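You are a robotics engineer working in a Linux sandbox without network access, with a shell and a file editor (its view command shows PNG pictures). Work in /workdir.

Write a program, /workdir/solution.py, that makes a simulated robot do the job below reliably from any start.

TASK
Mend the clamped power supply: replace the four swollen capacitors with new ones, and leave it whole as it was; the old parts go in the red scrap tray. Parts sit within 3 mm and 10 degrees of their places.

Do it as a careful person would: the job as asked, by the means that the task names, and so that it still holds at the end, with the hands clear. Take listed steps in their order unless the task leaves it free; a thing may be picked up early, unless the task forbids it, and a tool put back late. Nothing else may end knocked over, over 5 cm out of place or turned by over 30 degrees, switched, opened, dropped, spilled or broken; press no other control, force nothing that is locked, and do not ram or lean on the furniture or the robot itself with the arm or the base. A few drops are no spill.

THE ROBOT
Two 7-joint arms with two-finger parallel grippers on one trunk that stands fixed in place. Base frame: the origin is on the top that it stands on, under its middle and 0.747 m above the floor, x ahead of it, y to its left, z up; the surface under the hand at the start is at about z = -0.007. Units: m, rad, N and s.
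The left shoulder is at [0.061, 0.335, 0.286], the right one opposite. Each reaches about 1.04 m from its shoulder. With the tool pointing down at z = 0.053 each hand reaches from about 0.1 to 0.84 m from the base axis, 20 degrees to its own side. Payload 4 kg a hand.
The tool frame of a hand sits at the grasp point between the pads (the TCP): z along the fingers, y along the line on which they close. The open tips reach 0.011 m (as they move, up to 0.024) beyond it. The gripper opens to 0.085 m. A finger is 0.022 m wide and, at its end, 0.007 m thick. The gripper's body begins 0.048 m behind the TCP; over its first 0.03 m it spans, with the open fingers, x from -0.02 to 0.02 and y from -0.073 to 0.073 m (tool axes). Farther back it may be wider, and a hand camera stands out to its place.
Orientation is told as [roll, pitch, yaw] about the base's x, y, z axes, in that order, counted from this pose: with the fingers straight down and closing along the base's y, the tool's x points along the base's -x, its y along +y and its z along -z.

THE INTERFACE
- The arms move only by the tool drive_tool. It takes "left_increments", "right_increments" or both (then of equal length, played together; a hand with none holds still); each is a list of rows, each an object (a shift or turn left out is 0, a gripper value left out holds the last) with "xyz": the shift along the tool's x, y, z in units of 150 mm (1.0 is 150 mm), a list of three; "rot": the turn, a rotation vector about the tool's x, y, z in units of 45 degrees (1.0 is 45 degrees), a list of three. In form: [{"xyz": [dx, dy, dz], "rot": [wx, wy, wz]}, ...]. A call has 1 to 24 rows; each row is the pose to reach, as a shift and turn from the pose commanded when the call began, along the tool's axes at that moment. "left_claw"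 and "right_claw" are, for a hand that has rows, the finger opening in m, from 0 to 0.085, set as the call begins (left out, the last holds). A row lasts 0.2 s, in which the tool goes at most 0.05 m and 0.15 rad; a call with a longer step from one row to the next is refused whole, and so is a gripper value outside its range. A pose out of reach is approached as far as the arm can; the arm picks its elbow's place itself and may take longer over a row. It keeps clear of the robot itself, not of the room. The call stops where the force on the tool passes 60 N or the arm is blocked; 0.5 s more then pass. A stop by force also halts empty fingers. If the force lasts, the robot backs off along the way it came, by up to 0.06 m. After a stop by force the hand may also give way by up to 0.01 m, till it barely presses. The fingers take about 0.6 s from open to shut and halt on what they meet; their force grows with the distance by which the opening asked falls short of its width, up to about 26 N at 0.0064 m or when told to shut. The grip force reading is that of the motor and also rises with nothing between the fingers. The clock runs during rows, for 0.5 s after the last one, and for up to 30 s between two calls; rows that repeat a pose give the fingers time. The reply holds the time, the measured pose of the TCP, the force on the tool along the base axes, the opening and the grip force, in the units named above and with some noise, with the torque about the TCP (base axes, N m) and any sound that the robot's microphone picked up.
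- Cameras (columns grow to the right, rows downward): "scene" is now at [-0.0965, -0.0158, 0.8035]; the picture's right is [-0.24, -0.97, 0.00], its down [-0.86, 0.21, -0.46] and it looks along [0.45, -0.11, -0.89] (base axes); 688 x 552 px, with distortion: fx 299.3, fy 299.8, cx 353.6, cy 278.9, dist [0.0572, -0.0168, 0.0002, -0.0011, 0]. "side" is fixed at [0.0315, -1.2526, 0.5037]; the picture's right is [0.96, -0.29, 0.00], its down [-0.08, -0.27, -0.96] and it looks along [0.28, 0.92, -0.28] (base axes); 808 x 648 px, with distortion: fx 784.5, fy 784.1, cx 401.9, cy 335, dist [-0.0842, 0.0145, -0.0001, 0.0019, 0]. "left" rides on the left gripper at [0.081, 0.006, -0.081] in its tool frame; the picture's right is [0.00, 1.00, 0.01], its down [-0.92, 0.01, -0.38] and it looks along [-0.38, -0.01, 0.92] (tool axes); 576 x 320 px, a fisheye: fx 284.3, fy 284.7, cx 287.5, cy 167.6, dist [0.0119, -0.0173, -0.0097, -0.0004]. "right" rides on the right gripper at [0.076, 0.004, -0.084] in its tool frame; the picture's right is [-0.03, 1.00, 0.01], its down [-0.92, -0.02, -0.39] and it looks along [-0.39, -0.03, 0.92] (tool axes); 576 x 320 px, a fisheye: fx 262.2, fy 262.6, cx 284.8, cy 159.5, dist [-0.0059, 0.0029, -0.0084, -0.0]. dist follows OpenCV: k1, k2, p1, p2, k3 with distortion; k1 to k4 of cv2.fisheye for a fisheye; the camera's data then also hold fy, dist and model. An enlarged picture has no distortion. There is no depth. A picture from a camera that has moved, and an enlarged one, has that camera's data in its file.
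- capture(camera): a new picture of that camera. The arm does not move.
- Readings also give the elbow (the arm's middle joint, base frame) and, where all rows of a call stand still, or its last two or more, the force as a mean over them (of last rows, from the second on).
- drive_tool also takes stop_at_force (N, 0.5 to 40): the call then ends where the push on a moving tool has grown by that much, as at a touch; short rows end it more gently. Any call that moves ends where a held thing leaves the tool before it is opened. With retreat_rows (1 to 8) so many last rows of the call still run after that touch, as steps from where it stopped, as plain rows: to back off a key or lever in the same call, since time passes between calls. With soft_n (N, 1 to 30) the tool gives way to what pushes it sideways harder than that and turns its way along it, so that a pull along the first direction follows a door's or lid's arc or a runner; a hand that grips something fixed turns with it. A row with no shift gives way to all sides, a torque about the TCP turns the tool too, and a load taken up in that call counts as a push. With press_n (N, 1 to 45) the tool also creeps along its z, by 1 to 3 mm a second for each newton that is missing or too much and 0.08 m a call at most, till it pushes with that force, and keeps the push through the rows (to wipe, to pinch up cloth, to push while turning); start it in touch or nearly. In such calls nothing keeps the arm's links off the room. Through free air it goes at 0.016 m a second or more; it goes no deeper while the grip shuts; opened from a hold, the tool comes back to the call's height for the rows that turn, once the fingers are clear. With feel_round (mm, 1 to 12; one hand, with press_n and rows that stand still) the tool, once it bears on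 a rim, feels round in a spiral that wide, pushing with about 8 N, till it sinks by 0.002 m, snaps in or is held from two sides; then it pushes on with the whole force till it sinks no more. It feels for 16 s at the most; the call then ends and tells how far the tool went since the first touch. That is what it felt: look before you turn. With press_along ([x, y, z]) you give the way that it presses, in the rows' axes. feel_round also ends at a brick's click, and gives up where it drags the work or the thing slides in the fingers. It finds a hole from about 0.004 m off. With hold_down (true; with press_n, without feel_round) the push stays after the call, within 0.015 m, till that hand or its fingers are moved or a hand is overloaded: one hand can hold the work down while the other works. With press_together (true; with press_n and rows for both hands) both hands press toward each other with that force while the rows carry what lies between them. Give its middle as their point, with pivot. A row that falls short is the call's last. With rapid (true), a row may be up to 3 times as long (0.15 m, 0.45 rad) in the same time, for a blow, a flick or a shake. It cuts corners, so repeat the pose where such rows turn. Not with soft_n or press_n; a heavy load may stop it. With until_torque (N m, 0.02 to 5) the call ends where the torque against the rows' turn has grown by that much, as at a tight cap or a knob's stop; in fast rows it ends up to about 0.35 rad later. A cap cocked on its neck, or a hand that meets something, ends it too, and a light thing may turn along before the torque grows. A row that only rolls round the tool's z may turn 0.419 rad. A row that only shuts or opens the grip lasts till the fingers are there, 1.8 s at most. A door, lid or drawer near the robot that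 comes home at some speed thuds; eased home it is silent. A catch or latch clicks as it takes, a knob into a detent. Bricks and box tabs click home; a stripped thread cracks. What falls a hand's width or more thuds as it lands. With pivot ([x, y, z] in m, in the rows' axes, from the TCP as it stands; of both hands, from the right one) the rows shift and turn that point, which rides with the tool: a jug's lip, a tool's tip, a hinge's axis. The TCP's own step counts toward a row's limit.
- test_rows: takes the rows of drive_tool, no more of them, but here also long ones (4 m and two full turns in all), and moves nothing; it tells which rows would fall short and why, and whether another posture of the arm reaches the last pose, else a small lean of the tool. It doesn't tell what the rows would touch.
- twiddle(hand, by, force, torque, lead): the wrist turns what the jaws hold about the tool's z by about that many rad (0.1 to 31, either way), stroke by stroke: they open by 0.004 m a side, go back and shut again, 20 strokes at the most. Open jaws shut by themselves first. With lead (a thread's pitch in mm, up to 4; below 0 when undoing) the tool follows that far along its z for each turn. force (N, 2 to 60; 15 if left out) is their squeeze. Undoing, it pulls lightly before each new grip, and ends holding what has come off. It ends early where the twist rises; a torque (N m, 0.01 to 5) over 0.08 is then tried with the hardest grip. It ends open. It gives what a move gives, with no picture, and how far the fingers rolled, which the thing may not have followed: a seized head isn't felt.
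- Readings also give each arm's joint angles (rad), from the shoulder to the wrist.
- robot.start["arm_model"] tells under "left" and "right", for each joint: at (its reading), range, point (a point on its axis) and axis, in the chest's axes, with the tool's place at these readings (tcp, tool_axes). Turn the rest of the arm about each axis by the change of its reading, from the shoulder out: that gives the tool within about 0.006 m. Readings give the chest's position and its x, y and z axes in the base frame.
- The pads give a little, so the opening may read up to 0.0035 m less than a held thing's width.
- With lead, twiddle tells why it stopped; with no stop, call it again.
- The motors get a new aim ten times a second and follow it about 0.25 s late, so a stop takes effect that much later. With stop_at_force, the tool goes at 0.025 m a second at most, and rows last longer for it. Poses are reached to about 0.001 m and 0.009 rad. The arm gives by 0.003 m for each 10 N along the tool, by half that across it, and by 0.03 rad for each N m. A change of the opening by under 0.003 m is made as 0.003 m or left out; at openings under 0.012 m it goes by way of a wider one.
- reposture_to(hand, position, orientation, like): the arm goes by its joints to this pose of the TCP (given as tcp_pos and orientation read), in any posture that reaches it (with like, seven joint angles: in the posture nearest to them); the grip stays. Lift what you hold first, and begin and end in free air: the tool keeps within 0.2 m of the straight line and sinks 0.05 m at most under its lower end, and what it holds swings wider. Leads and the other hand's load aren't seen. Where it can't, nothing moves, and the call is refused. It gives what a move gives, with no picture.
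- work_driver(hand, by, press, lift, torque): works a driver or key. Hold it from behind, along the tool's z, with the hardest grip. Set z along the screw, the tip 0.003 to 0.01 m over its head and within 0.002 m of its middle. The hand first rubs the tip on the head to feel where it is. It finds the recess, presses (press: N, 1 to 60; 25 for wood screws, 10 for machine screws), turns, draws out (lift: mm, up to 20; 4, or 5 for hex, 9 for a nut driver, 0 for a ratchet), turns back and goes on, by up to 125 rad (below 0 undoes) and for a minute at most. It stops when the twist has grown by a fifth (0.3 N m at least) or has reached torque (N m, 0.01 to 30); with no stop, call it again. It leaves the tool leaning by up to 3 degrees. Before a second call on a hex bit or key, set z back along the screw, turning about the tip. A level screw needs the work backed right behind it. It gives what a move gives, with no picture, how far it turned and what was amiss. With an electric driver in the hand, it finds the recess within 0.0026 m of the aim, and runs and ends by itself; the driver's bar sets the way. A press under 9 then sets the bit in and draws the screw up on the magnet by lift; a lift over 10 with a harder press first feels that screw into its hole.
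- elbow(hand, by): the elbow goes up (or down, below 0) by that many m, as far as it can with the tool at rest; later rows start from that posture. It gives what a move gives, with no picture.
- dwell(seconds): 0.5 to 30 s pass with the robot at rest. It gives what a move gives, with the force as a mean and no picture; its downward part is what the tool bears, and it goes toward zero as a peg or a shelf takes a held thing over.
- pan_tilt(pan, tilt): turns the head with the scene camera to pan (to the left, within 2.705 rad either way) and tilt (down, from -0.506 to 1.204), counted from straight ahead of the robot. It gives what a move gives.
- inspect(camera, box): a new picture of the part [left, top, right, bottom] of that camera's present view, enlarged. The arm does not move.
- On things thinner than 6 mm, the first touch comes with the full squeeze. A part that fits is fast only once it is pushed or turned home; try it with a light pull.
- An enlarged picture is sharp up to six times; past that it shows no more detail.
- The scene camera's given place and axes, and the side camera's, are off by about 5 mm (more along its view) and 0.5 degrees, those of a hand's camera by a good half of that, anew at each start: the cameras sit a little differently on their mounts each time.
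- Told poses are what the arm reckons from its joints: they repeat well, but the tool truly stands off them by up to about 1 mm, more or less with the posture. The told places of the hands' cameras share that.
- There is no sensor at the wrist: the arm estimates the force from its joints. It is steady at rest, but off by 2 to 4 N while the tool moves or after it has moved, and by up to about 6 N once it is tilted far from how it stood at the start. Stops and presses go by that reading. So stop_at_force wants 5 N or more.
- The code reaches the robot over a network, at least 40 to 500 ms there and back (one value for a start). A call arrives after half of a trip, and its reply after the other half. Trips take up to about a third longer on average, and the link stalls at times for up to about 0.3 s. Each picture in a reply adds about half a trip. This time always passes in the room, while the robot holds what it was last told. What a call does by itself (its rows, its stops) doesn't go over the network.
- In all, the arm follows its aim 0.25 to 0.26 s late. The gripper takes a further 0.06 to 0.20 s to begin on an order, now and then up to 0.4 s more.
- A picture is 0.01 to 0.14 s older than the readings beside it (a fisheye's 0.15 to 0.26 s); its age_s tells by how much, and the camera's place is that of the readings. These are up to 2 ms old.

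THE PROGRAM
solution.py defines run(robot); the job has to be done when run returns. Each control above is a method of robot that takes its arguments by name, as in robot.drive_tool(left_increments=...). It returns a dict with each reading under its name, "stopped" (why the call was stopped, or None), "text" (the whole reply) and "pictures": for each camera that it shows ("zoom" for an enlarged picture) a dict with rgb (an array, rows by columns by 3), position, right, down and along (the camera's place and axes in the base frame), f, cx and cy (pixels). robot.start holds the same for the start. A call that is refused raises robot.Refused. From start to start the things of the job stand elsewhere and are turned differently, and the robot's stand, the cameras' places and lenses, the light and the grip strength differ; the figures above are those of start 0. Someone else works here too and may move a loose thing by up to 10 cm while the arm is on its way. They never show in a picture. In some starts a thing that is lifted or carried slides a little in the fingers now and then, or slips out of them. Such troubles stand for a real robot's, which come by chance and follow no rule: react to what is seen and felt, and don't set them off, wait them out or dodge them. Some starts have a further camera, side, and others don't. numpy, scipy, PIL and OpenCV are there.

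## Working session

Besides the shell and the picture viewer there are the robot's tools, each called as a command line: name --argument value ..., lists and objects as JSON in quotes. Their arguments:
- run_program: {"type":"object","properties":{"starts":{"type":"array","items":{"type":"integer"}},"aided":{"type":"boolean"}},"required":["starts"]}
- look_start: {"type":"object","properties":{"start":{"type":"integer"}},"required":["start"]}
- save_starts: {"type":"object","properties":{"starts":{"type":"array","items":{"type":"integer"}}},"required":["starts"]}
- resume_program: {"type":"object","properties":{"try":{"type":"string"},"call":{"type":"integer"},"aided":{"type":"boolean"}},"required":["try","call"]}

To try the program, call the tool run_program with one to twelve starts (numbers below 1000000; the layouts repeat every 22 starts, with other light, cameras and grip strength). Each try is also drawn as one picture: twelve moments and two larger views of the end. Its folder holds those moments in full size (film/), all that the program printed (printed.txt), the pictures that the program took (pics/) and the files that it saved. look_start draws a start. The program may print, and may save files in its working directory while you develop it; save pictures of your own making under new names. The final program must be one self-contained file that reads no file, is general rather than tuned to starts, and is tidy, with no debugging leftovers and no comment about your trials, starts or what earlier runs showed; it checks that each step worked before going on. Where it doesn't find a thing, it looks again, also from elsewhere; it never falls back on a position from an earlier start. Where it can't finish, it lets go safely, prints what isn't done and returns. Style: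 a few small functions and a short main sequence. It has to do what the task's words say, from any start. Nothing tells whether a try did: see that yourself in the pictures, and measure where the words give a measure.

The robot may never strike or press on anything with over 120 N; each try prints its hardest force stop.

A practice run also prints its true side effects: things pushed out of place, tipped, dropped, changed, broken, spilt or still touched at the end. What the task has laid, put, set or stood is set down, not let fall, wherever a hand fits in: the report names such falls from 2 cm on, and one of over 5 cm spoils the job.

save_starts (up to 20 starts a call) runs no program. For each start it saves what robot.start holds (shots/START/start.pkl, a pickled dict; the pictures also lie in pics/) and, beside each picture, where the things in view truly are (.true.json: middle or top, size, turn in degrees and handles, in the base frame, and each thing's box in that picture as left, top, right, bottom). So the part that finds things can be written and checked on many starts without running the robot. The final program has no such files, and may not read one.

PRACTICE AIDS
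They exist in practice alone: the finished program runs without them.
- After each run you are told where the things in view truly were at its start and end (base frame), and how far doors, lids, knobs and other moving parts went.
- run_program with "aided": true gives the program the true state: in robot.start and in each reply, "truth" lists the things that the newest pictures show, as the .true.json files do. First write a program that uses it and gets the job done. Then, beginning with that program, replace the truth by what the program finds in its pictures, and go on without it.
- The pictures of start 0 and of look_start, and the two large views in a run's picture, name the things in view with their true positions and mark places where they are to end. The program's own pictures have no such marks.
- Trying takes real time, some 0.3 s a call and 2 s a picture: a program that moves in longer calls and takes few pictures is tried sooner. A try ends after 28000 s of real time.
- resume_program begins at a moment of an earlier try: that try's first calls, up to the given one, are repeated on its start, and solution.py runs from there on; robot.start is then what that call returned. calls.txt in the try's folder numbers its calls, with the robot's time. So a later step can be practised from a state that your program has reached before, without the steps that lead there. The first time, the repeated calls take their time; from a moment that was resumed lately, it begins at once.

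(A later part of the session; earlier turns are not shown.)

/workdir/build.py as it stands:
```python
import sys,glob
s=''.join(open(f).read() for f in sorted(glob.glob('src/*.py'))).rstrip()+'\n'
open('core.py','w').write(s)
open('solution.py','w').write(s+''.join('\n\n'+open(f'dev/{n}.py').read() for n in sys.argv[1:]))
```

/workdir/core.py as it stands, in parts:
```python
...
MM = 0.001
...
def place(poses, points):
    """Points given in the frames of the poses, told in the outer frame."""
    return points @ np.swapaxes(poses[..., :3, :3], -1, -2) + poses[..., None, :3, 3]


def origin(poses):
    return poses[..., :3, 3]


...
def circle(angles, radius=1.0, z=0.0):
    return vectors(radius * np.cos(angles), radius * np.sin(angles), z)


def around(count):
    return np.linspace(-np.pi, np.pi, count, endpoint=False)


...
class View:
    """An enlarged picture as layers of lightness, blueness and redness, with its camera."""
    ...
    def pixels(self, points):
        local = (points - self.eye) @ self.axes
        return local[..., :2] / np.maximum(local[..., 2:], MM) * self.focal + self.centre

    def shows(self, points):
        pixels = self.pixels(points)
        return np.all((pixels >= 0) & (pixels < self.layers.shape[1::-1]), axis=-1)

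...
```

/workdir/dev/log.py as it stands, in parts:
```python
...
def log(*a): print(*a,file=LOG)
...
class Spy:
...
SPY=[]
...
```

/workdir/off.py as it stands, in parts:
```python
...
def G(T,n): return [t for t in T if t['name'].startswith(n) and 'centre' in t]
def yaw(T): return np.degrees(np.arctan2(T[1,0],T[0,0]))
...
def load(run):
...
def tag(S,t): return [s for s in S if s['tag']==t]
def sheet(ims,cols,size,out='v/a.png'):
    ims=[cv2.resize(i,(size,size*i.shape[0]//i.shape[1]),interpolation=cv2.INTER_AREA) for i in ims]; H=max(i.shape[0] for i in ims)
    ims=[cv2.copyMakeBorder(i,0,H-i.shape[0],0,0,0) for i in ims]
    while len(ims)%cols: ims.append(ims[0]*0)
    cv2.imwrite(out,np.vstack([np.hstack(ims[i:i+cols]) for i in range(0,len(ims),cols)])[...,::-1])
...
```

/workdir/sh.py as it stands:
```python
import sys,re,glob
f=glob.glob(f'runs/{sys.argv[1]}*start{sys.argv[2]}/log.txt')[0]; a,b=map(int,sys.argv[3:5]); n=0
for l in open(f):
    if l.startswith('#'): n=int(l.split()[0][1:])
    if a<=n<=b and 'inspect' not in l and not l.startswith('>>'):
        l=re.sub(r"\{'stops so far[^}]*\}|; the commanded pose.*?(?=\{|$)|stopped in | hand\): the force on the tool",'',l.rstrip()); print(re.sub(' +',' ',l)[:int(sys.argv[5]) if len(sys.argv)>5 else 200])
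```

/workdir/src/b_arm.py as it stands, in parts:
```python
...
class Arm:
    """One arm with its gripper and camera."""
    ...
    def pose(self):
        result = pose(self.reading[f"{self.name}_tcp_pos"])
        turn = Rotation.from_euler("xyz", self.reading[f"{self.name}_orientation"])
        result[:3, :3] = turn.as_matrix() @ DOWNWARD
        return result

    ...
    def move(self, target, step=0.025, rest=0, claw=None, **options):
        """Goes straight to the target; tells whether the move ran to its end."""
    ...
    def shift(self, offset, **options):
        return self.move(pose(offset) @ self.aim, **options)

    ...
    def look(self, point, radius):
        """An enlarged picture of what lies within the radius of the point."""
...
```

View /workdir/v/a.png

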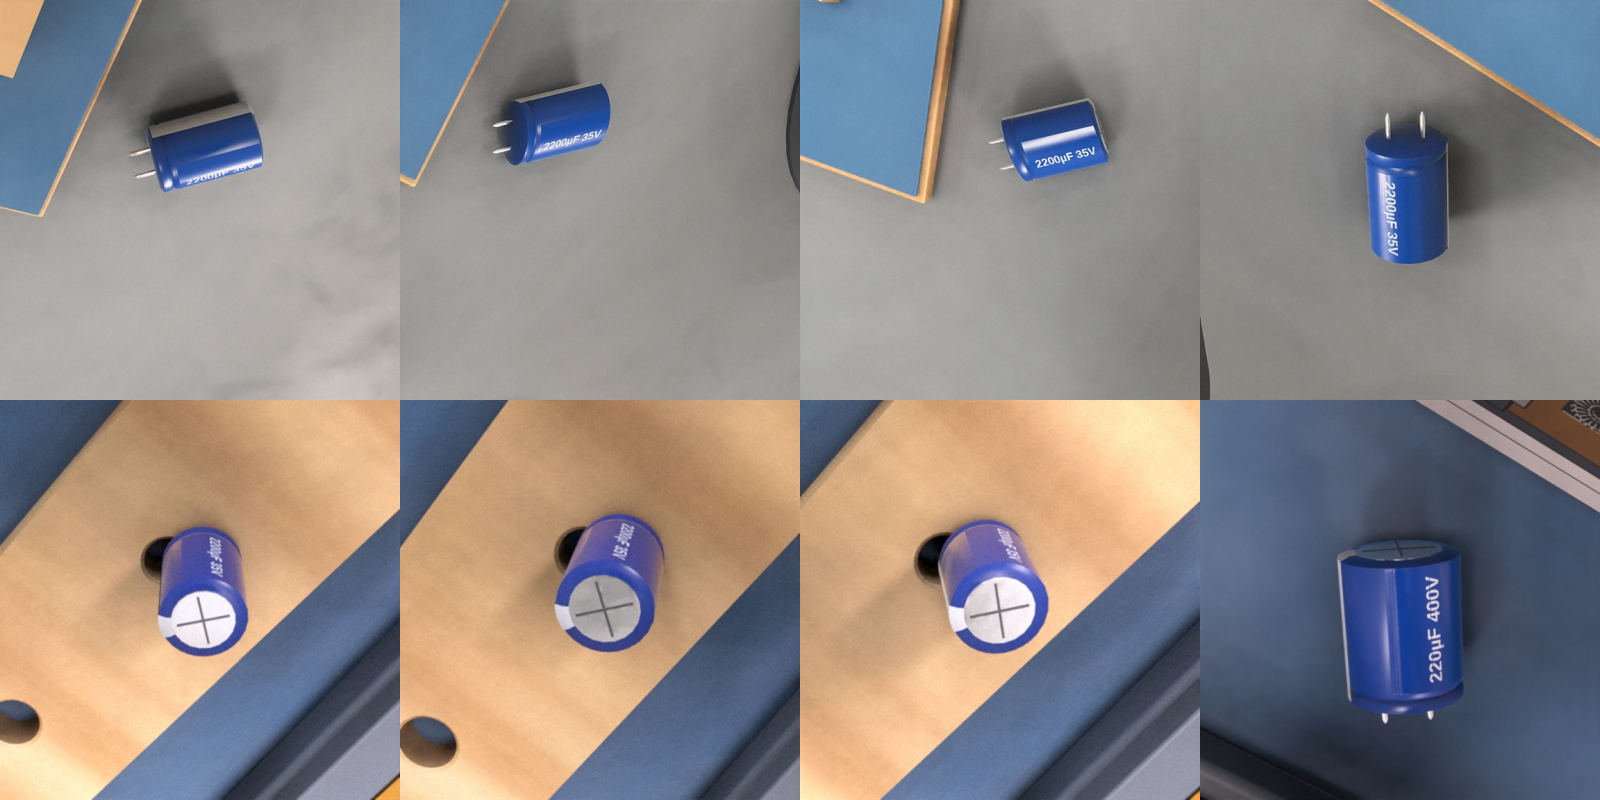

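```bash
cd /workdir && cat > t4.py <<'E'
from off import *
from core import *
for r in ('014_start31','014_start35','014_start38'):
    S=load(r); T=tag(S,'truth')[0]['truth']; B=tag(S,'bench')[0]['bench']
    print(r,origin(B.mat)*1e3,yaw(B.mat),B.scale*750)
    for t in T:
        if 'swollen' not in t['name'] and (r[-1]=='1' or 'new' in t['name'] or 'board' in t['name']): print('  ',{k:v for k,v in t.items() if k not in('box','boxes','camera')})
E
python t4.py | cut -c1-260
```

```text
014_start31 [ 509.3 -127.9    9.5] -177.50597487638979 702.8348607452805
   {'name': 'new capacitor', 'centre': [0.168, 0.14, 0.011], 'size': [0.023, 0.023, 0.036], 'yaw': -17.0, 'tilt': 90, 'foot_top_z': [-0.001, 0.022]}
   {'name': 'new capacitor', 'centre': [0.239, 0.15, 0.011], 'size': [0.023, 0.023, 0.036], 'yaw': 72.0, 'tilt': 90, 'foot_top_z': [-0.006, 0.027]}
   {'name': 'new capacitor', 'centre': [0.342, -0.136, 0.019], 'size': [0.017, 0.017, 0.032], 'yaw': 155.0, 'tilt': 90, 'foot_top_z': [0.01, 0.027]}
   {'name': 'new capacitor', 'centre': [0.118, 0.085, 0.007], 'size': [0.017, 0.017, 0.032], 'yaw': -142.0, 'tilt': 90, 'foot_top_z': [-0.001, 0.016]}
   {'name': 'red scrap tray', 'top': [0.687, -0.022, 0.014], 'size': [0.129, 0.147], 'yaw': 86.0}
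   {'name': 'capacitor leaflet', 'centre': [0.469, -0.278, 0.142], 'size': [0.417, 0.191, 0.263], 'yaw': -177.0, 'tilt': 0, 'foot_top_z': [0.01, 0.273]}
   {'name': 'blue job board', 'centre': [0.508, -0.123, 0.01], 'size': [0.702, 0.515, 0.022], 'yaw': -177.0, 'tilt': 0, 'foot_top_z': [-0.001, 0.021]}
   {'name': 'clamped power supply', 'centre': [0.371, -0.013, 0.033], 'size': [0.21, 0.196, 0.045], 'yaw': -177.0, 'tilt': 0, 'foot_top_z': [0.01, 0.055]}
   {'name': 'red scrap tray', 'centre': [0.687, -0.022, 0.029], 'size': [0.135, 0.153, 0.037], 'yaw': 86.0, 'tilt': 0, 'foot_top_z': [0.01, 0.047]}
014_start35 [438.2   8.7   8.4] -90.49833895381722 719.3197117321467
   {'name': 'new capacitor', 'centre': [0.225, -0.383, 0.009], 'size': [0.024, 0.024, 0.037], 'yaw': -101.0, 'tilt': 90, 'foot_top_z': [-0.007, 0.026]}
   {'name': 'new capacitor', 'centre': [0.385, -0.37, 0.009], 'size': [0.024, 0.024, 0.037], 'yaw': 179.0, 'tilt': 90, 'foot_top_z': [-0.003, 0.021]}
   {'name': 'new capacitor', 'centre': [0.181, -0.151, 0.017], 'size': [0.017, 0.017, 0.033], 'yaw': 71.0, 'tilt': 90, 'foot_top_z': [0.009, 0.026]}
   {'name': 'new capacitor', 'centre': [0.308, -0.291, 0.033], 'size': [0.017, 0.017, 0.033], 'yaw': 65.0, 'tilt': 0, 'foot_top_z': [0.016, 0.049]}
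   {'name': 'blue job board', 'centre': [0.435, 0.009, 0.009], 'size': [0.721, 0.529, 0.023], 'yaw': -90.0, 'tilt': 0, 'foot_top_z': [-0.003, 0.02]}
014_start38 [478.7  23.1   4.4] -89.62454845890123 744.9914421932866
   {'name': 'new capacitor', 'centre': [0.502, -0.089, 0.016], 'size': [0.025, 0.025, 0.038], 'yaw': -68.0, 'tilt': 90, 'foot_top_z': [0.004, 0.029]}
   {'name': 'new capacitor', 'centre': [0.307, -0.379, 0.011], 'size': [0.025, 0.025, 0.038], 'yaw': -71.0, 'tilt': 180, 'foot_top_z': [-0.008, 0.03]}
   {'name': 'new capacitor', 'centre': [0.149, -0.226, 0.009], 'size': [0.018, 0.018, 0.034], 'yaw': 27.0, 'tilt': 180, 'foot_top_z': [-0.008, 0.026]}
   {'name': 'new capacitor', 'centre': [0.205, -0.164, 0.013], 'size': [0.018, 0.018, 0.034], 'yaw': -177.0, 'tilt': 90, 'foot_top_z': [0.004, 0.022]}
   {'name': 'blue job board', 'centre': [0.476, 0.02, 0.004], 'size': [0.748, 0.549, 0.024], 'yaw': -90.0, 'tilt': 0, 'foot_top_z': [-0.008, 0.016]}
```

View /workdir/runs/014_start38/film/10_628s.png

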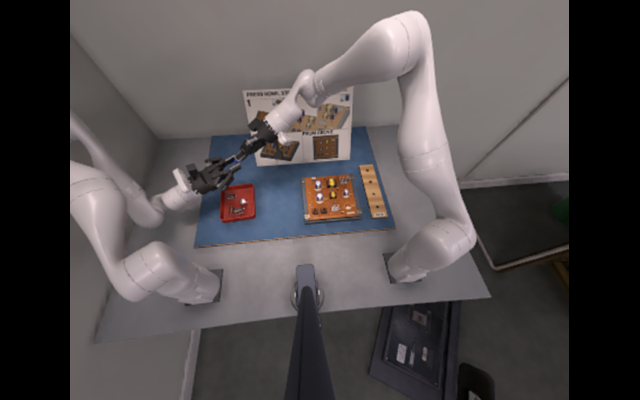

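```bash
cd /workdir && cat > dev/x.py <<'E'
def run(robot):
    robot=Spy(robot); SPY.append(robot)
    try:
        robot.start['pictures']={'left':robot.capture(camera='left')['pictures']['left']}
        a=Arm(robot,'left'); a.claw=0.
        for i in range(14): a.shift(1.5*MM*Z,rest=2)
        a.look(place(a.pose,.03*Z)[0],.04)
    except Exception: log(traceback.format_exc())
E
python build.py log x
```

```text
(no output)
```

resume_program --try "014_start35" --call 320

```text
start 35: the program ran to its end; ended at 702 s after 16 calls; force stops 2, the hardest at 60 N; side effects: pb new4 is still touched; picture: runs/015_start35/film.png
truly, at the start (base frame, m): new capacitor middle [0.225, -0.383, 0.009], turned -101.0 degrees; new capacitor middle [0.385, -0.37, 0.009], turned 179.0 degrees; new capacitor middle [0.181, -0.151, 0.017], turned 71.0 degrees; new capacitor middle [0.308, -0.291, 0.033], turned 65.0 degrees; swollen capacitor middle [0.307, -0.091, 0.048], turned -86.0 degrees; swollen capacitor middle [0.362, -0.087, 0.048], turned -86.0 degrees; swollen capacitor middle [0.276, -0.196, 0.045], turned -86.0 degrees; swollen capacitor middle [0.326, -0.192, 0.045], turned -86.0 degrees; red scrap tray top [0.312, 0.229, 0.013], turned 99.0 degrees; capacitor leaflet middle [0.592, -0.04, 0.134], turned -90.0 degrees; blue job board middle [0.435, 0.009, 0.009], turned -90.0 degrees; clamped power supply middle [0.321, -0.133, 0.032], turned -86.0 degrees
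truly, at the end (base frame, m): new capacitor middle [0.306, -0.091, 0.046], turned -86.0 degrees; new capacitor middle [0.362, -0.087, 0.046], turned -86.0 degrees; new capacitor middle [0.325, -0.193, 0.044], turned -86.0 degrees; new capacitor middle [0.308, -0.291, 0.033], turned 55.0 degrees; swollen capacitor middle [0.318, 0.189, 0.029], turned -65.0 degrees; swollen capacitor middle [0.286, 0.184, 0.031], turned -61.0 degrees; swollen capacitor middle [0.322, 0.226, 0.021], turned -118.0 degrees; swollen capacitor middle [0.352, 0.209, 0.021], turned -163.0 degrees; red scrap tray top [0.312, 0.227, 0.013], turned 99.0 degrees; clamped power supply middle [0.321, -0.133, 0.032], turned -86.0 degrees; blue job board middle [0.435, 0.01, 0.009], turned -90.0 degrees; capacitor leaflet middle [0.592, -0.04, 0.134], turned -90.0 degrees
```

```bash
cd /workdir && cut -c1-160 runs/015*/log.txt; ls runs/015*
```

```text
#2 681 drive l [ 307.9 -292.    57.6] [ 1  1 45] F [ 1.4 -0.6 -4. ] w 17.2 q3 -0.05   
#3 682 drive l [ 307.9 -292.    57.6] [ 1  1 45] F [ 1.3 -0.6 -7.4] w 17.2 q3 -0.05   
#4 684 drive l [ 307.9 -292.    57.7] [ 1  1 45] F [  1.8  -1.4 -11.1] w 17.2 q3 -0.05   
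#5 686 drive l [ 307.8 -291.9   57.8] [ 1  1 45] F [  2.   -2.  -12.6] w 17.2 q3 -0.05   
#6 687 drive l [ 307.8 -291.9   57.9] [ 1  1 45] F [  2.3  -2.5 -13.3] w 17.2 q3 -0.05   
#7 689 drive l [ 307.7 -291.8   58. ] [ 1  1 45] F [  2.8  -3.8 -13.7] w 17.2 q3 -0.05   
#8 690 drive l [ 307.7 -291.7   58.1] [ 1  1 45] F [  3.   -4.5 -14.1] w 17.2 q3 -0.05   
#9 692 drive l [ 307.5 -291.7   58.1] [ 1  1 44] F [  3.3  -5.1 -14.4] w 17.2 q3 -0.05   
#10 693 drive l [ 307.6 -291.6   58.2] [ 1  1 45] F [  2.8  -6.2 -14.8] w 17.2 q3 -0.05   
#11 695 drive l [ 307.6 -291.5   58.3] [ 1  1 45] F [  3.1  -6.8 -15. ] w 17.2 q3 -0.05   
#12 696 drive l [ 307.6 -291.6   58.4] [ 1  1 45] F [  3.6  -7.  -15.1] w 17.2 q3 -0.05   
#13 698 drive l [ 307.6 -291.5   58.5] [ 1  1 45] F [  3.9  -7.3 -15.3] w 17.2 q3 -0.05   
#14 699 drive l [ 307.6 -291.3   58.6] [ 1  1 45] F [  4.4  -8.4 -15.7] w 17.2 q3 -0.05   
#15 701 drive l [ 307.6 -291.4   59. ] [ 1  1 45] F [  4.5  -9.1 -16. ] w 17.2 q3 -0.05   
#16 inspect left
calls.txt
film
film.png
log.txt
pics
printed.txt
solution.py
z16.jpg
```

```bash
cd /workdir && cat > dev/x.py <<'E'
def run(robot):
    robot=Spy(robot); SPY.append(robot)
    try:
        robot.start['pictures']={'left':robot.capture(camera='left')['pictures']['left']}
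        a=Arm(robot,'left'); a.claw=0.; s=a.pose
        for t in (0,.25,-.25,.25,-.25,0): a.move(s@pose((0,0,-.003),t*Z),rest=2)
        a.look(place(a.pose,.03*Z)[0],.04)
        for t in around(6): a.move(s@pose(circle(t,.003,-.003)),rest=2)
        a.look(place(a.pose,.03*Z)[0],.04)
        for d in (4,6,8,10,12): a.move(s@pose((0,0,-d*MM)),rest=2)
        a.look(place(a.pose,.03*Z)[0],.04)
    except Exception: log(traceback.format_exc())
E
python build.py log x
```

```text
(no output)
```

resume_program --try "014_start35" --call 320

```text
start 35: the program ran to its end; ended at 710 s after 21 calls; force stops 0; side effects: pb new4 is still touched; pb old1 does not stay where it was left; picture: runs/016_start35/film.png
truly, at the start (base frame, m): new capacitor middle [0.225, -0.383, 0.009], turned -101.0 degrees; new capacitor middle [0.385, -0.37, 0.009], turned 179.0 degrees; new capacitor middle [0.181, -0.151, 0.017], turned 71.0 degrees; new capacitor middle [0.308, -0.291, 0.033], turned 65.0 degrees; swollen capacitor middle [0.307, -0.091, 0.048], turned -86.0 degrees; swollen capacitor middle [0.362, -0.087, 0.048], turned -86.0 degrees; swollen capacitor middle [0.276, -0.196, 0.045], turned -86.0 degrees; swollen capacitor middle [0.326, -0.192, 0.045], turned -86.0 degrees; red scrap tray top [0.312, 0.229, 0.013], turned 99.0 degrees; capacitor leaflet middle [0.592, -0.04, 0.134], turned -90.0 degrees; blue job board middle [0.435, 0.009, 0.009], turned -90.0 degrees; clamped power supply middle [0.321, -0.133, 0.032], turned -86.0 degrees
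truly, at the end (base frame, m): new capacitor middle [0.306, -0.091, 0.046], turned -86.0 degrees; new capacitor middle [0.362, -0.087, 0.046], turned -86.0 degrees; new capacitor middle [0.325, -0.193, 0.044], turned -86.0 degrees; new capacitor middle [0.307, -0.292, 0.036], turned 55.0 degrees; swollen capacitor middle [0.318, 0.189, 0.029], turned -63.0 degrees; swollen capacitor middle [0.286, 0.184, 0.031], turned -61.0 degrees; swollen capacitor middle [0.322, 0.226, 0.021], turned -118.0 degrees; swollen capacitor middle [0.352, 0.209, 0.021], turned -163.0 degrees; red scrap tray top [0.312, 0.227, 0.013], turned 99.0 degrees; clamped power supply middle [0.321, -0.133, 0.032], turned -86.0 degrees; blue job board middle [0.435, 0.009, 0.009], turned -90.0 degrees; capacitor leaflet middle [0.592, -0.04, 0.134], turned -90.0 degrees
```

save_starts --starts '[57,79,123,145]'

```text
shots/57: start.pkl, pics/000_scene.true.json, pics/000_right.true.json, pics/000_left.true.json, pics/000_side.true.json
shots/79: start.pkl, pics/000_scene.true.json, pics/000_right.true.json, pics/000_left.true.json, pics/000_side.true.json
shots/123: start.pkl, pics/000_scene.true.json, pics/000_right.true.json, pics/000_left.true.json, pics/000_side.true.json
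shots/145: start.pkl, pics/000_scene.true.json, pics/000_right.true.json, pics/000_left.true.json, pics/000_side.true.json
```

```bash
cd /workdir && cut -c1-160 runs/016*/log.txt; cat > t4.py <<'E'
import json,glob
for s in (13,57,79,123,145):
    f=glob.glob(f'shots/{s}/pics/*scene.true.json')[0]; T=json.load(open(f)); T=T['things'] if isinstance(T,dict) else T
    print(s,[(t['centre'],t['size'],t['yaw'],t['foot_top_z']) for t in T if 'centre' in t and (t['name'].startswith('new') and t['tilt']<60 or 'job' in t['name'])])
E
python t4.py
```

```text
#2 681 drive l [ 307.9 -292.    57.6] [ 1  1 45] F [ 1.5 -1.3 -6.5] w 17.2 q3 -0.05   
#3 683 drive l [ 306.9 -292.6   57.8] [ 0  1 30] F [ -0.1  -1.7 -13.1] w 17.2 q3 -0.1   
#4 685 drive l [ 308.4 -291.3   58.7] [ 1  1 59] F [  0.4  -3.8 -12.6] w 17.2 q3 -0.02   
#5 688 drive l [ 307.5 -292.1   59.4] [ 1  2 30] F [ -2.2  -3.4 -14.6] w 17.2 q3 -0.12   
#6 690 drive l [ 308.8 -291.2   59.6] [ 1  1 59] F [ -2.5   0.  -13.3] w 17.2 q3 -0.03   
#7 692 drive l [ 308.6 -291.6   60.2] [ 1  1 45] F [ -0.8  -2.3 -13.8] w 17.2 q3 -0.05   
#8 inspect left
#9 694 drive l [ 308.8 -291.2   60.3] [ 1  1 44] F [ -3.2  -2.9 -13.5] w 16.8 q3 -0.05   
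#10 695 drive l [ 309.  -291.5   60.4] [ 1  1 44] F [ -3.7   1.7 -11.9] w 16.8 q3 -0.05   
#11 697 drive l [ 308.9 -291.8   60.5] [ 1  1 44] F [ -2.1   4.3 -11.3] w 16.8 q3 -0.05   
#12 698 drive l [ 308.8 -291.9   60.6] [ 1  1 45] F [ -0.5   7.3 -10.5] w 16.8 q3 -0.05   
#13 700 drive l [ 308.  -291.9   60.9] [ 0  1 45] F [  3.2   5.1 -11.8] w 16.8 q3 -0.05   
#14 701 drive l [ 307.7 -291.8   61. ] [ 0  1 44] F [  3.    1.9 -13.3] w 16.8 q3 -0.05   
#15 inspect left
#16 703 drive l [ 307.7 -292.5   60.9] [ 1  1 44] F [  1.1   6.  -10.5] w 16.8 q3 -0.05   
#17 705 drive l [ 307.6 -292.6   61. ] [ 1  1 44] F [  1.7   5.4 -10.9] w 16.8 q3 -0.05   
#18 706 drive l [ 307.6 -292.5   61.1] [ 1  1 44] F [  2.    2.9 -12.2] w 16.8 q3 -0.06   
#19 708 drive l [ 307.2 -292.7   61.2] [ 1  1 44] F [  3.2  -0.4 -13.2] w 16.8 q3 -0.05   
#20 709 drive l [ 307.5 -292.1   61.8] [ 1  1 44] F [  3.7  -6.4 -15.2] w 17.2 q3 -0.06   
#21 inspect left
13 [([0.308, -0.291, 0.033], [0.017, 0.017, 0.033], 65.0, [0.016, 0.049]), ([0.435, 0.009, 0.009], [0.721, 0.529, 0.023], -90.0, [-0.003, 0.02])]
57 [([0.308, -0.291, 0.033], [0.017, 0.017, 0.033], 65.0, [0.016, 0.049]), ([0.435, 0.009, 0.009], [0.721, 0.529, 0.023], -90.0, [-0.003, 0.02])]
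79 [([0.308, -0.291, 0.033], [0.017, 0.017, 0.033], 65.0, [0.016, 0.049]), ([0.435, 0.009, 0.009], [0.721, 0.529, 0.023], -90.0, [-0.003, 0.02])]
123 [([0.308, -0.291, 0.033], [0.017, 0.017, 0.033], 65.0, [0.016, 0.049]), ([0.435, 0.009, 0.009], [0.721, 0.529, 0.023], -90.0, [-0.003, 0.02])]
145 [([0.308, -0.291, 0.033], [0.017, 0.017, 0.033], 65.0, [0.016, 0.049]), ([0.435, 0.009, 0.009], [0.721, 0.529, 0.023], -90.0, [-0.003, 0.02])]
```

```bash
cd /workdir && cat > t4.py <<'E'
from off import *
for r in sorted(glob.glob('runs/014*'))[2:]:
    S=load(r[5:]); print(r); last=None
    for t in tag(S,'spot_new_parts'):
        o=[(*(np.array(x['centre'])*1e3).round().astype(int).tolist(),int(x['yaw']),x['tilt']) for x in G(t['now'],'swollen')]
        if o!=last: print('  ',o)
        last=o
E
python t4.py; python - <<'E'
import sys; sys.path.insert(0,'/workdir')
import os; os.chdir('/workdir')
from off import *
ims=[]
for r in sorted(glob.glob('runs/014*')):
    S=load(r[5:]); t=tag(S,'fit_rectangle')[-1]; ims.append(t['args'][0][0].rgb)
sheet(ims,3,420)
E
```

```text
runs/014_start31
   [(641, 26, 26, -142, 90), (701, 16, 26, -102, 90), (708, -17, 23, -112, 90), (662, -5, 23, -136, 90)]
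   [(642, 26, 26, -142, 90), (701, 16, 26, -102, 90), (708, -17, 23, -112, 90), (662, -5, 23, -136, 90)]
runs/014_start34
   [(332, 245, 26, -74, 26), (369, 216, 21, -13, 90), (304, 190, 17, -108, 90), (287, 233, 17, 33, 90)]
runs/014_start35
   [(318, 189, 30, -77, 58), (287, 184, 31, -60, 43), (322, 226, 21, -118, 90), (352, 209, 21, -163, 90)]
   [(318, 189, 30, -74, 60), (287, 184, 31, -61, 44), (322, 226, 21, -118, 90), (352, 209, 21, -163, 90)]
   [(318, 189, 30, -72, 62), (287, 184, 31, -61, 44), (322, 226, 21, -118, 90), (352, 209, 21, -163, 90)]
   [(318, 189, 29, -70, 64), (286, 184, 31, -61, 44), (322, 226, 21, -118, 90), (352, 209, 21, -163, 90)]
   [(318, 189, 29, -69, 65), (286, 184, 31, -61, 44), (322, 226, 21, -118, 90), (352, 209, 21, -163, 90)]
runs/014_start38
   [(357, 221, 26, -9, 26), (323, 235, 20, -165, 90), (330, 267, 16, -91, 90), (392, 271, 16, 6, 90)]
```

View /workdir/v/a.png

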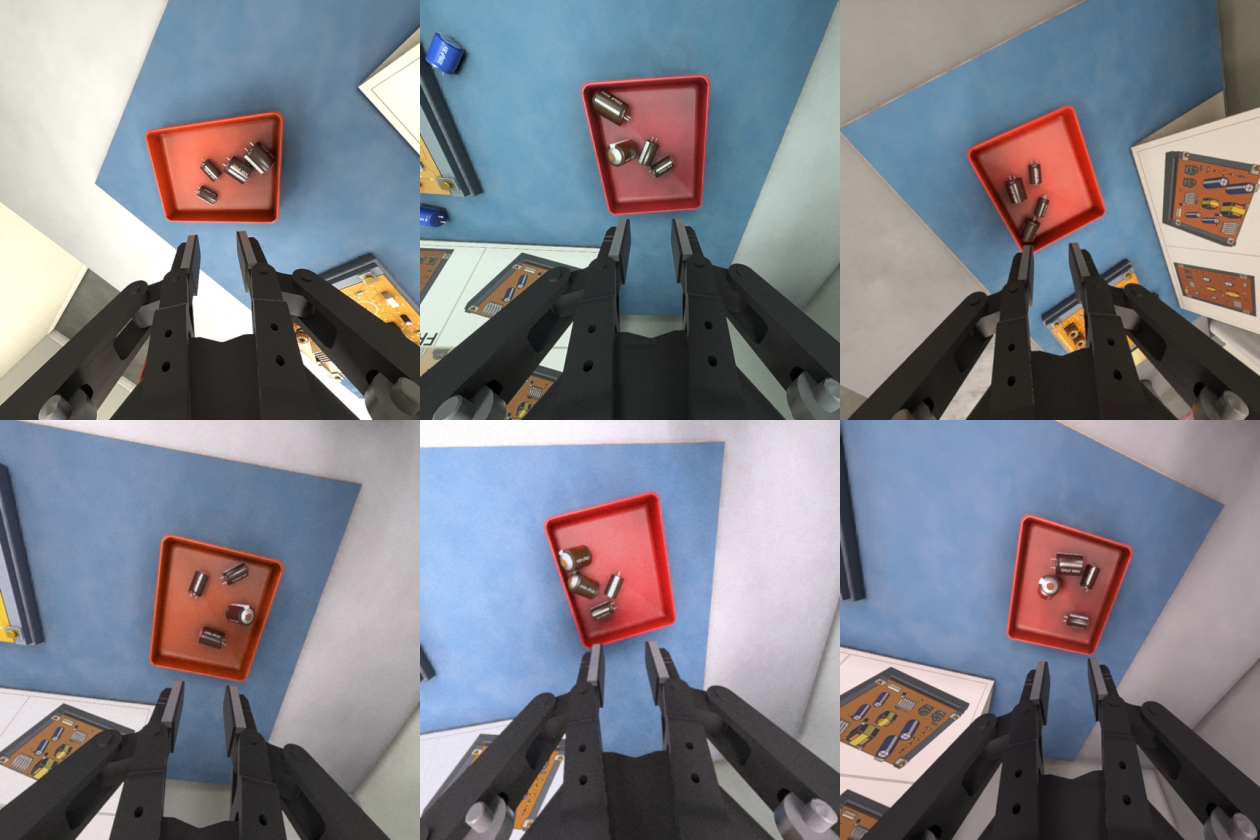

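```bash
cd /workdir && cat > t4.py <<'E'
from off import *
from core import *
ims=[]
for n in (9,1,3,16,12,21):
    d=pickle.load(open(f'data/survey{n}.pkl','rb')); c=dict(d['scene']); K=np.array([[c['f'],0,c['cx']],[0,c['fy'],c['cy']],[0,0,1]])
    c['rgb']=im=cv2.undistort(c['rgb'],K,np.array(c['dist'])); v=View(c); b=G(d['truth'],'blue job')[0]; s=b['size'][0]/.75
    M=pose(b['centre'],np.radians(b['yaw'])*Z)
    for P,col in (([(-900,290*s,-12),(900,290*s,-12)],(255,0,0)),([(-550,-900,-12),(-550,400,-12)],(0,255,0)),([(-650,-900,-12),(-650,400,-12)],(255,255,0))):
        p=place(M,np.linspace(*np.array(P)*MM,50)); p=p[v.shows(p)]
        cv2.polylines(im,[v.pixels(p).astype(np.int32)],False,col,1)
    ims.append(im)
sheet(ims,3,520)
E
python t4.py
```

```text
(no output)
```

View /workdir/v/a.png

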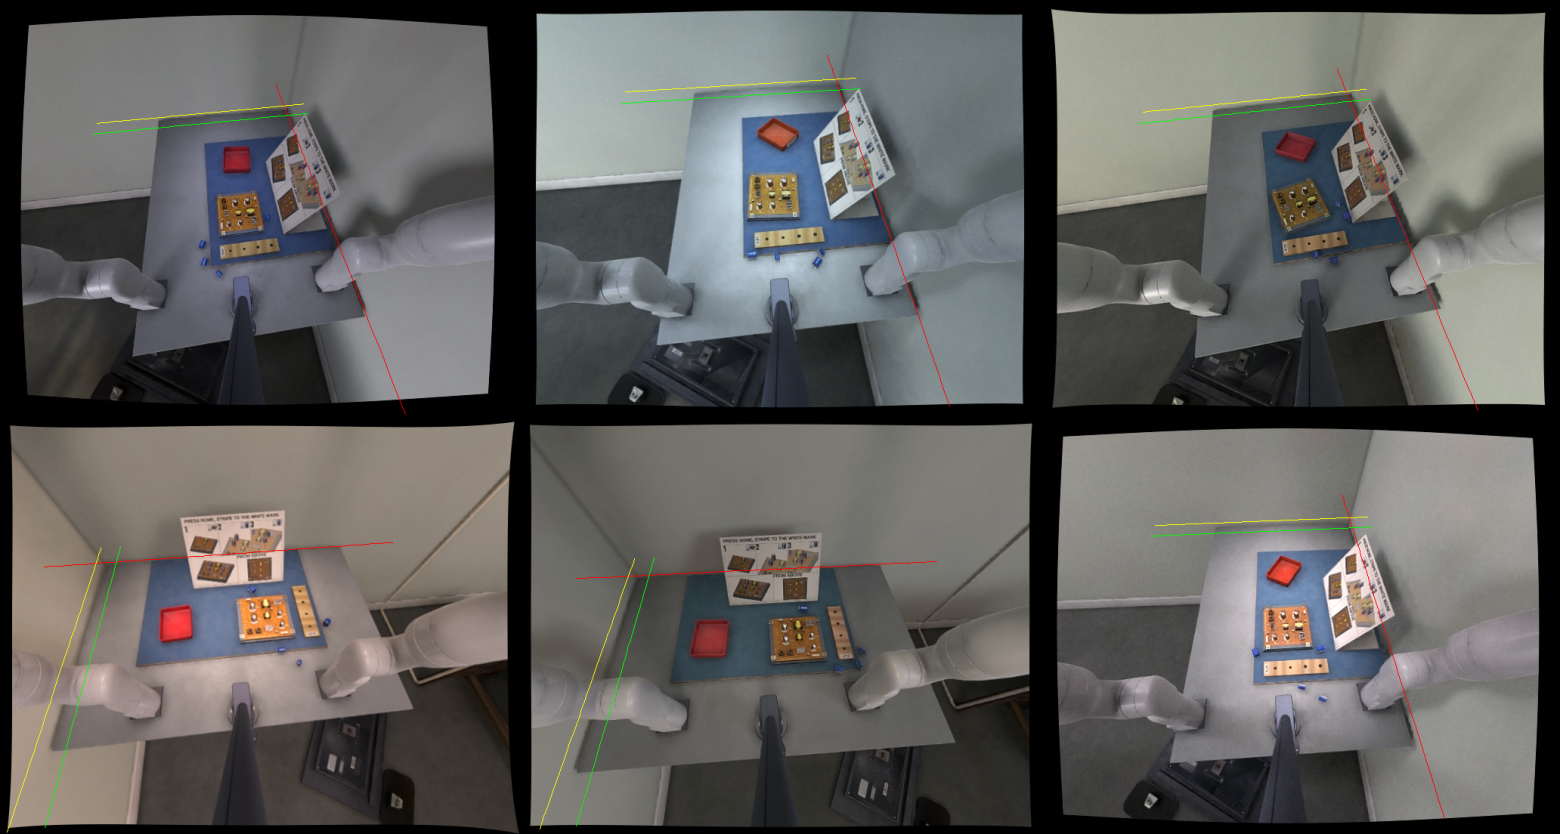

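```bash
cd /workdir && cat > dev/x.py <<'E'
def run(robot):
    robot=Spy(robot); SPY.append(robot)
    try:
        robot.start['pictures']={'left':robot.capture(camera='left')['pictures']['left']}
        a=Arm(robot,'left'); a.claw=0.; s=a.pose
        for d in (2,2,2,2,2,4,4):
            a.shift(-d*MM*Z,step=MM,rest=2); log(a.reading['text'].split('head pan')[-1][:400])
            if 'snap' in a.heard: break
        log(a.reading['text'])
    except Exception: log(traceback.format_exc())
E
python build.py log x
```

```text
(no output)
```

resume_program --try "014_start31" --call 175

```text
start 31: the program ran to its end; ended at 349 s after 8 calls; force stops 0; side effects: pb new2 is still touched; picture: runs/018_start31/film.png
truly, at the start (base frame, m): new capacitor middle [0.168, 0.14, 0.011], turned -17.0 degrees; new capacitor middle [0.239, 0.15, 0.011], turned 72.0 degrees; new capacitor middle [0.342, -0.136, 0.019], turned 155.0 degrees; new capacitor middle [0.118, 0.085, 0.007], turned -142.0 degrees; swollen capacitor middle [0.413, 0.001, 0.048], turned -177.0 degrees; swollen capacitor middle [0.416, -0.054, 0.048], turned -177.0 degrees; swollen capacitor middle [0.311, 0.033, 0.046], turned -177.0 degrees; swollen capacitor middle [0.313, -0.016, 0.046], turned -177.0 degrees; red scrap tray top [0.687, -0.022, 0.014], turned 86.0 degrees; capacitor leaflet middle [0.469, -0.278, 0.142], turned -177.0 degrees; blue job board middle [0.508, -0.123, 0.01], turned -177.0 degrees; clamped power supply middle [0.371, -0.013, 0.033], turned -177.0 degrees; red scrap tray middle [0.687, -0.022, 0.029], turned 86.0 degrees
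truly, at the end (base frame, m): new capacitor middle [0.168, 0.14, 0.011], turned -17.0 degrees; new capacitor middle [0.419, -0.054, 0.051], turned -176.0 degrees; new capacitor middle [0.342, -0.135, 0.019], turned 98.0 degrees; new capacitor middle [0.118, 0.085, 0.007], turned -142.0 degrees; swollen capacitor middle [0.642, 0.026, 0.026], turned -142.0 degrees; swollen capacitor middle [0.701, 0.016, 0.026], turned -102.0 degrees; swollen capacitor middle [0.708, -0.017, 0.023], turned -112.0 degrees; swollen capacitor middle [0.662, -0.005, 0.023], turned -136.0 degrees; clamped power supply middle [0.371, -0.013, 0.033], turned -177.0 degrees; blue job board middle [0.508, -0.123, 0.01], turned -177.0 degrees; capacitor leaflet middle [0.469, -0.278, 0.142], turned -177.0 degrees; red scrap tray middle [0.689, -0.019, 0.029], turned 88.0 degrees
```

```bash
cd /workdir && cut -c1-200 runs/017*/log.txt | grep -v "^right\|^chest\|^, tilt"; grep -h -o "{'the [a-z]* tool went.*" runs/014*/log.txt | head -3
```

```text
{'the left tool went since the first touch': [-0.0011, -0.0002, -0.0225], 'heard': 'snap'}
{'the left tool went since the first touch': [0.0011, 0.0006, -0.0209], 'heard': 'snap', 'stops so far': '1, the hardest at 60 N'}
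{'the left tool went since the first touch': [-0.0003, 0.0005, -0.0196], 'heard': 'snap', 'stops so far': '2, the hardest at 60 N'}cut: 'runs/017*/log.txt': No such file or directory
```

```bash
cd /workdir && cut -c1-200 runs/018*/log.txt | grep -v "^right\|^chest\|^, tilt"; python sh.py 014 31 163 184 170
```

```text
#2 338 drive l [414.9 -54.7  79.3] [ -1   0 177] F [-0.4  1.   3.6] w 23.2 q3 0.01   
#3 339 drive l [414.9 -54.8  79.3] [ -1   0 177] F [-1.2  1.9  7.3] w 23.2 q3 0.01   
#4 341 drive l [415.  -54.8  79.2] [  0   0 177] F [-2.   1.6 10.4] w 23.2 q3 0.01   
#5 343 drive l [415.2 -54.8  79.2] [  0   0 177] F [-2.8  2.9 13.9] w 23.2 q3 0.01   
#6 345 drive l [416.4 -55.   79. ] [ -1   0 176] F [-2.5  3.6 17.4] w 23.2 q3 0.01   
#7 347 drive l [418.6 -54.8  77.6] [  0   1 177] F [-0.3  3.5 20.1] w 23.2 q3 0.01   
#8 349 drive l [420.5 -54.8  75.4] [  0   1 177] F [ 2.6  3.3 22.3] w 23.2 q3 0.02   
time: 349.2
left_tcp_pos: [0.4205, -0.0548, 0.0754]
left_orientation: [-0.005, 0.02, 3.082]
left_wrist_force: [2.6, 3.3, 22.3]
left_mean force: [2.61, 3.39, 22.26]
left_moment: [0.04, -0.08, 0.09]
left_grip_width: 0.0232
left_grip_force: 36.3
left_joint angles: [0.834, 0.754, 0.016, 1.538, 0.007, 0.841, -0.768]
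left_elbow: [0.257, 0.1201, 0.592]
left joints allow a turn about the tool's z of: [4.712, -3.142]
head pan, tilt: [-0.101, 1.052]
#163 319 repos l [423. -63.3 159.5] [ 2 2 177] F [ 0.5 0.2 -0.5] w 23.2 q3 0.01
#164 320 repos l [415.3 -54.8 133.2] [ 0 0 177] F [ 0.8 -0.4 -0.8] w 23.2 q3 0.01
#165 322 drive l [408.8 -84.1 133. ] [ 0 0 177] F [ 0.4 -0.4 -0.4] w 23.2 q3 0.01
#167 324 drive l [411.9 -24.6 133.3] [ 0 0 177] F [ 1.4 -0.2 -0.9] w 23.2 q3 0.01
<< fit_seat (<large [415.5 -53.7 34.5] z[ 0 0 100] x[ -5 100 0]>, 0.811)
#169 327 drive l [415.8 -53.9 108.7] [ 0 0 177] F [ 0.3 -0.4 -0.2] w 23.2 q3 0.01
<< fit_top (<large [416. -53.9 69.6] z[ 0 1 100] x[ -6 100 -1]>, 1.344)
#171 330 drive l [414.9 -53.6 85.4] [ -1 0 177] F [ 1.3 -0.1 -1. ] w 23.2 q3 0.01
<< fit_top (<large [415.3 -53.5 46.6] z[ 0 0 100] x[ -5 100 0]>, 1.249)
#173 332 drive l [415.1 -53.6 82.3] [ -1 0 177] F [ 1.2 0. -0.7] w 23.2 q3 0.01
#174 333 drive l [415.1 -53.7 82.4] [ 0 0 177] F [ 1.3 0.1 -0.9] w 23.2 q3 0.01
#175 335 drive l [415.2 -54.5 79.1] [ -1 0 177] F [ 0.5 0.1 -0.1] w 23.2 q3 0.01 {'stop_at_force': 6} row 7 (left changed by as much as was asked
#176 342 drive l [416.1 -54. 58.2] [ 0 0 176] F [ 0.5 -0.7 -0.8] w 23.2 q3 0.0 {'press_n': 40, 'feel_round': 3, 'press_along': [-0.004999979166692707, 0.00899976600224519
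#177 343 drive l [416.1 -54. 58.1] [ 0 0 176] F [ 0.4 -0.5 -0.9] w 35.5 q3 0.0 {'left_claw': 0.0354} 
#178 345 drive l [415.8 -53.5 119.1] [ 0 0 176] F [-0.1 0.5 -0.5] w 35.5 q3 0.0 
<< press_home None
#179 347 drive l [393.5 -77.2 118.2] [ 0 0 176] F [ 0.8 -1. -1.5] w 59.7 q3 0.0 {'left_claw': 0.06} 
#181 349 drive l [397. -27.1 117.6] [ 0 0 176] F [ 1.5 -1.1 -0.2] w 59.7 q3 0.0 {'left_claw': 0.06} 
<< fit_top (<large [415.8 -54.1 35.1] z[ -1 0 100] x[ -5 100 0]>, 1.176)
<< find_stripe (<large [415.8 -54.1 35.1] z[ -1 0 100] x[ -5 100 0]>, 0.37859035)
#183 353 repos l [421. 330.2 801.6] [ 27 56 -149] F [ 0.7 -0.9 -1. ] w 59.7 q3 0.01 
```

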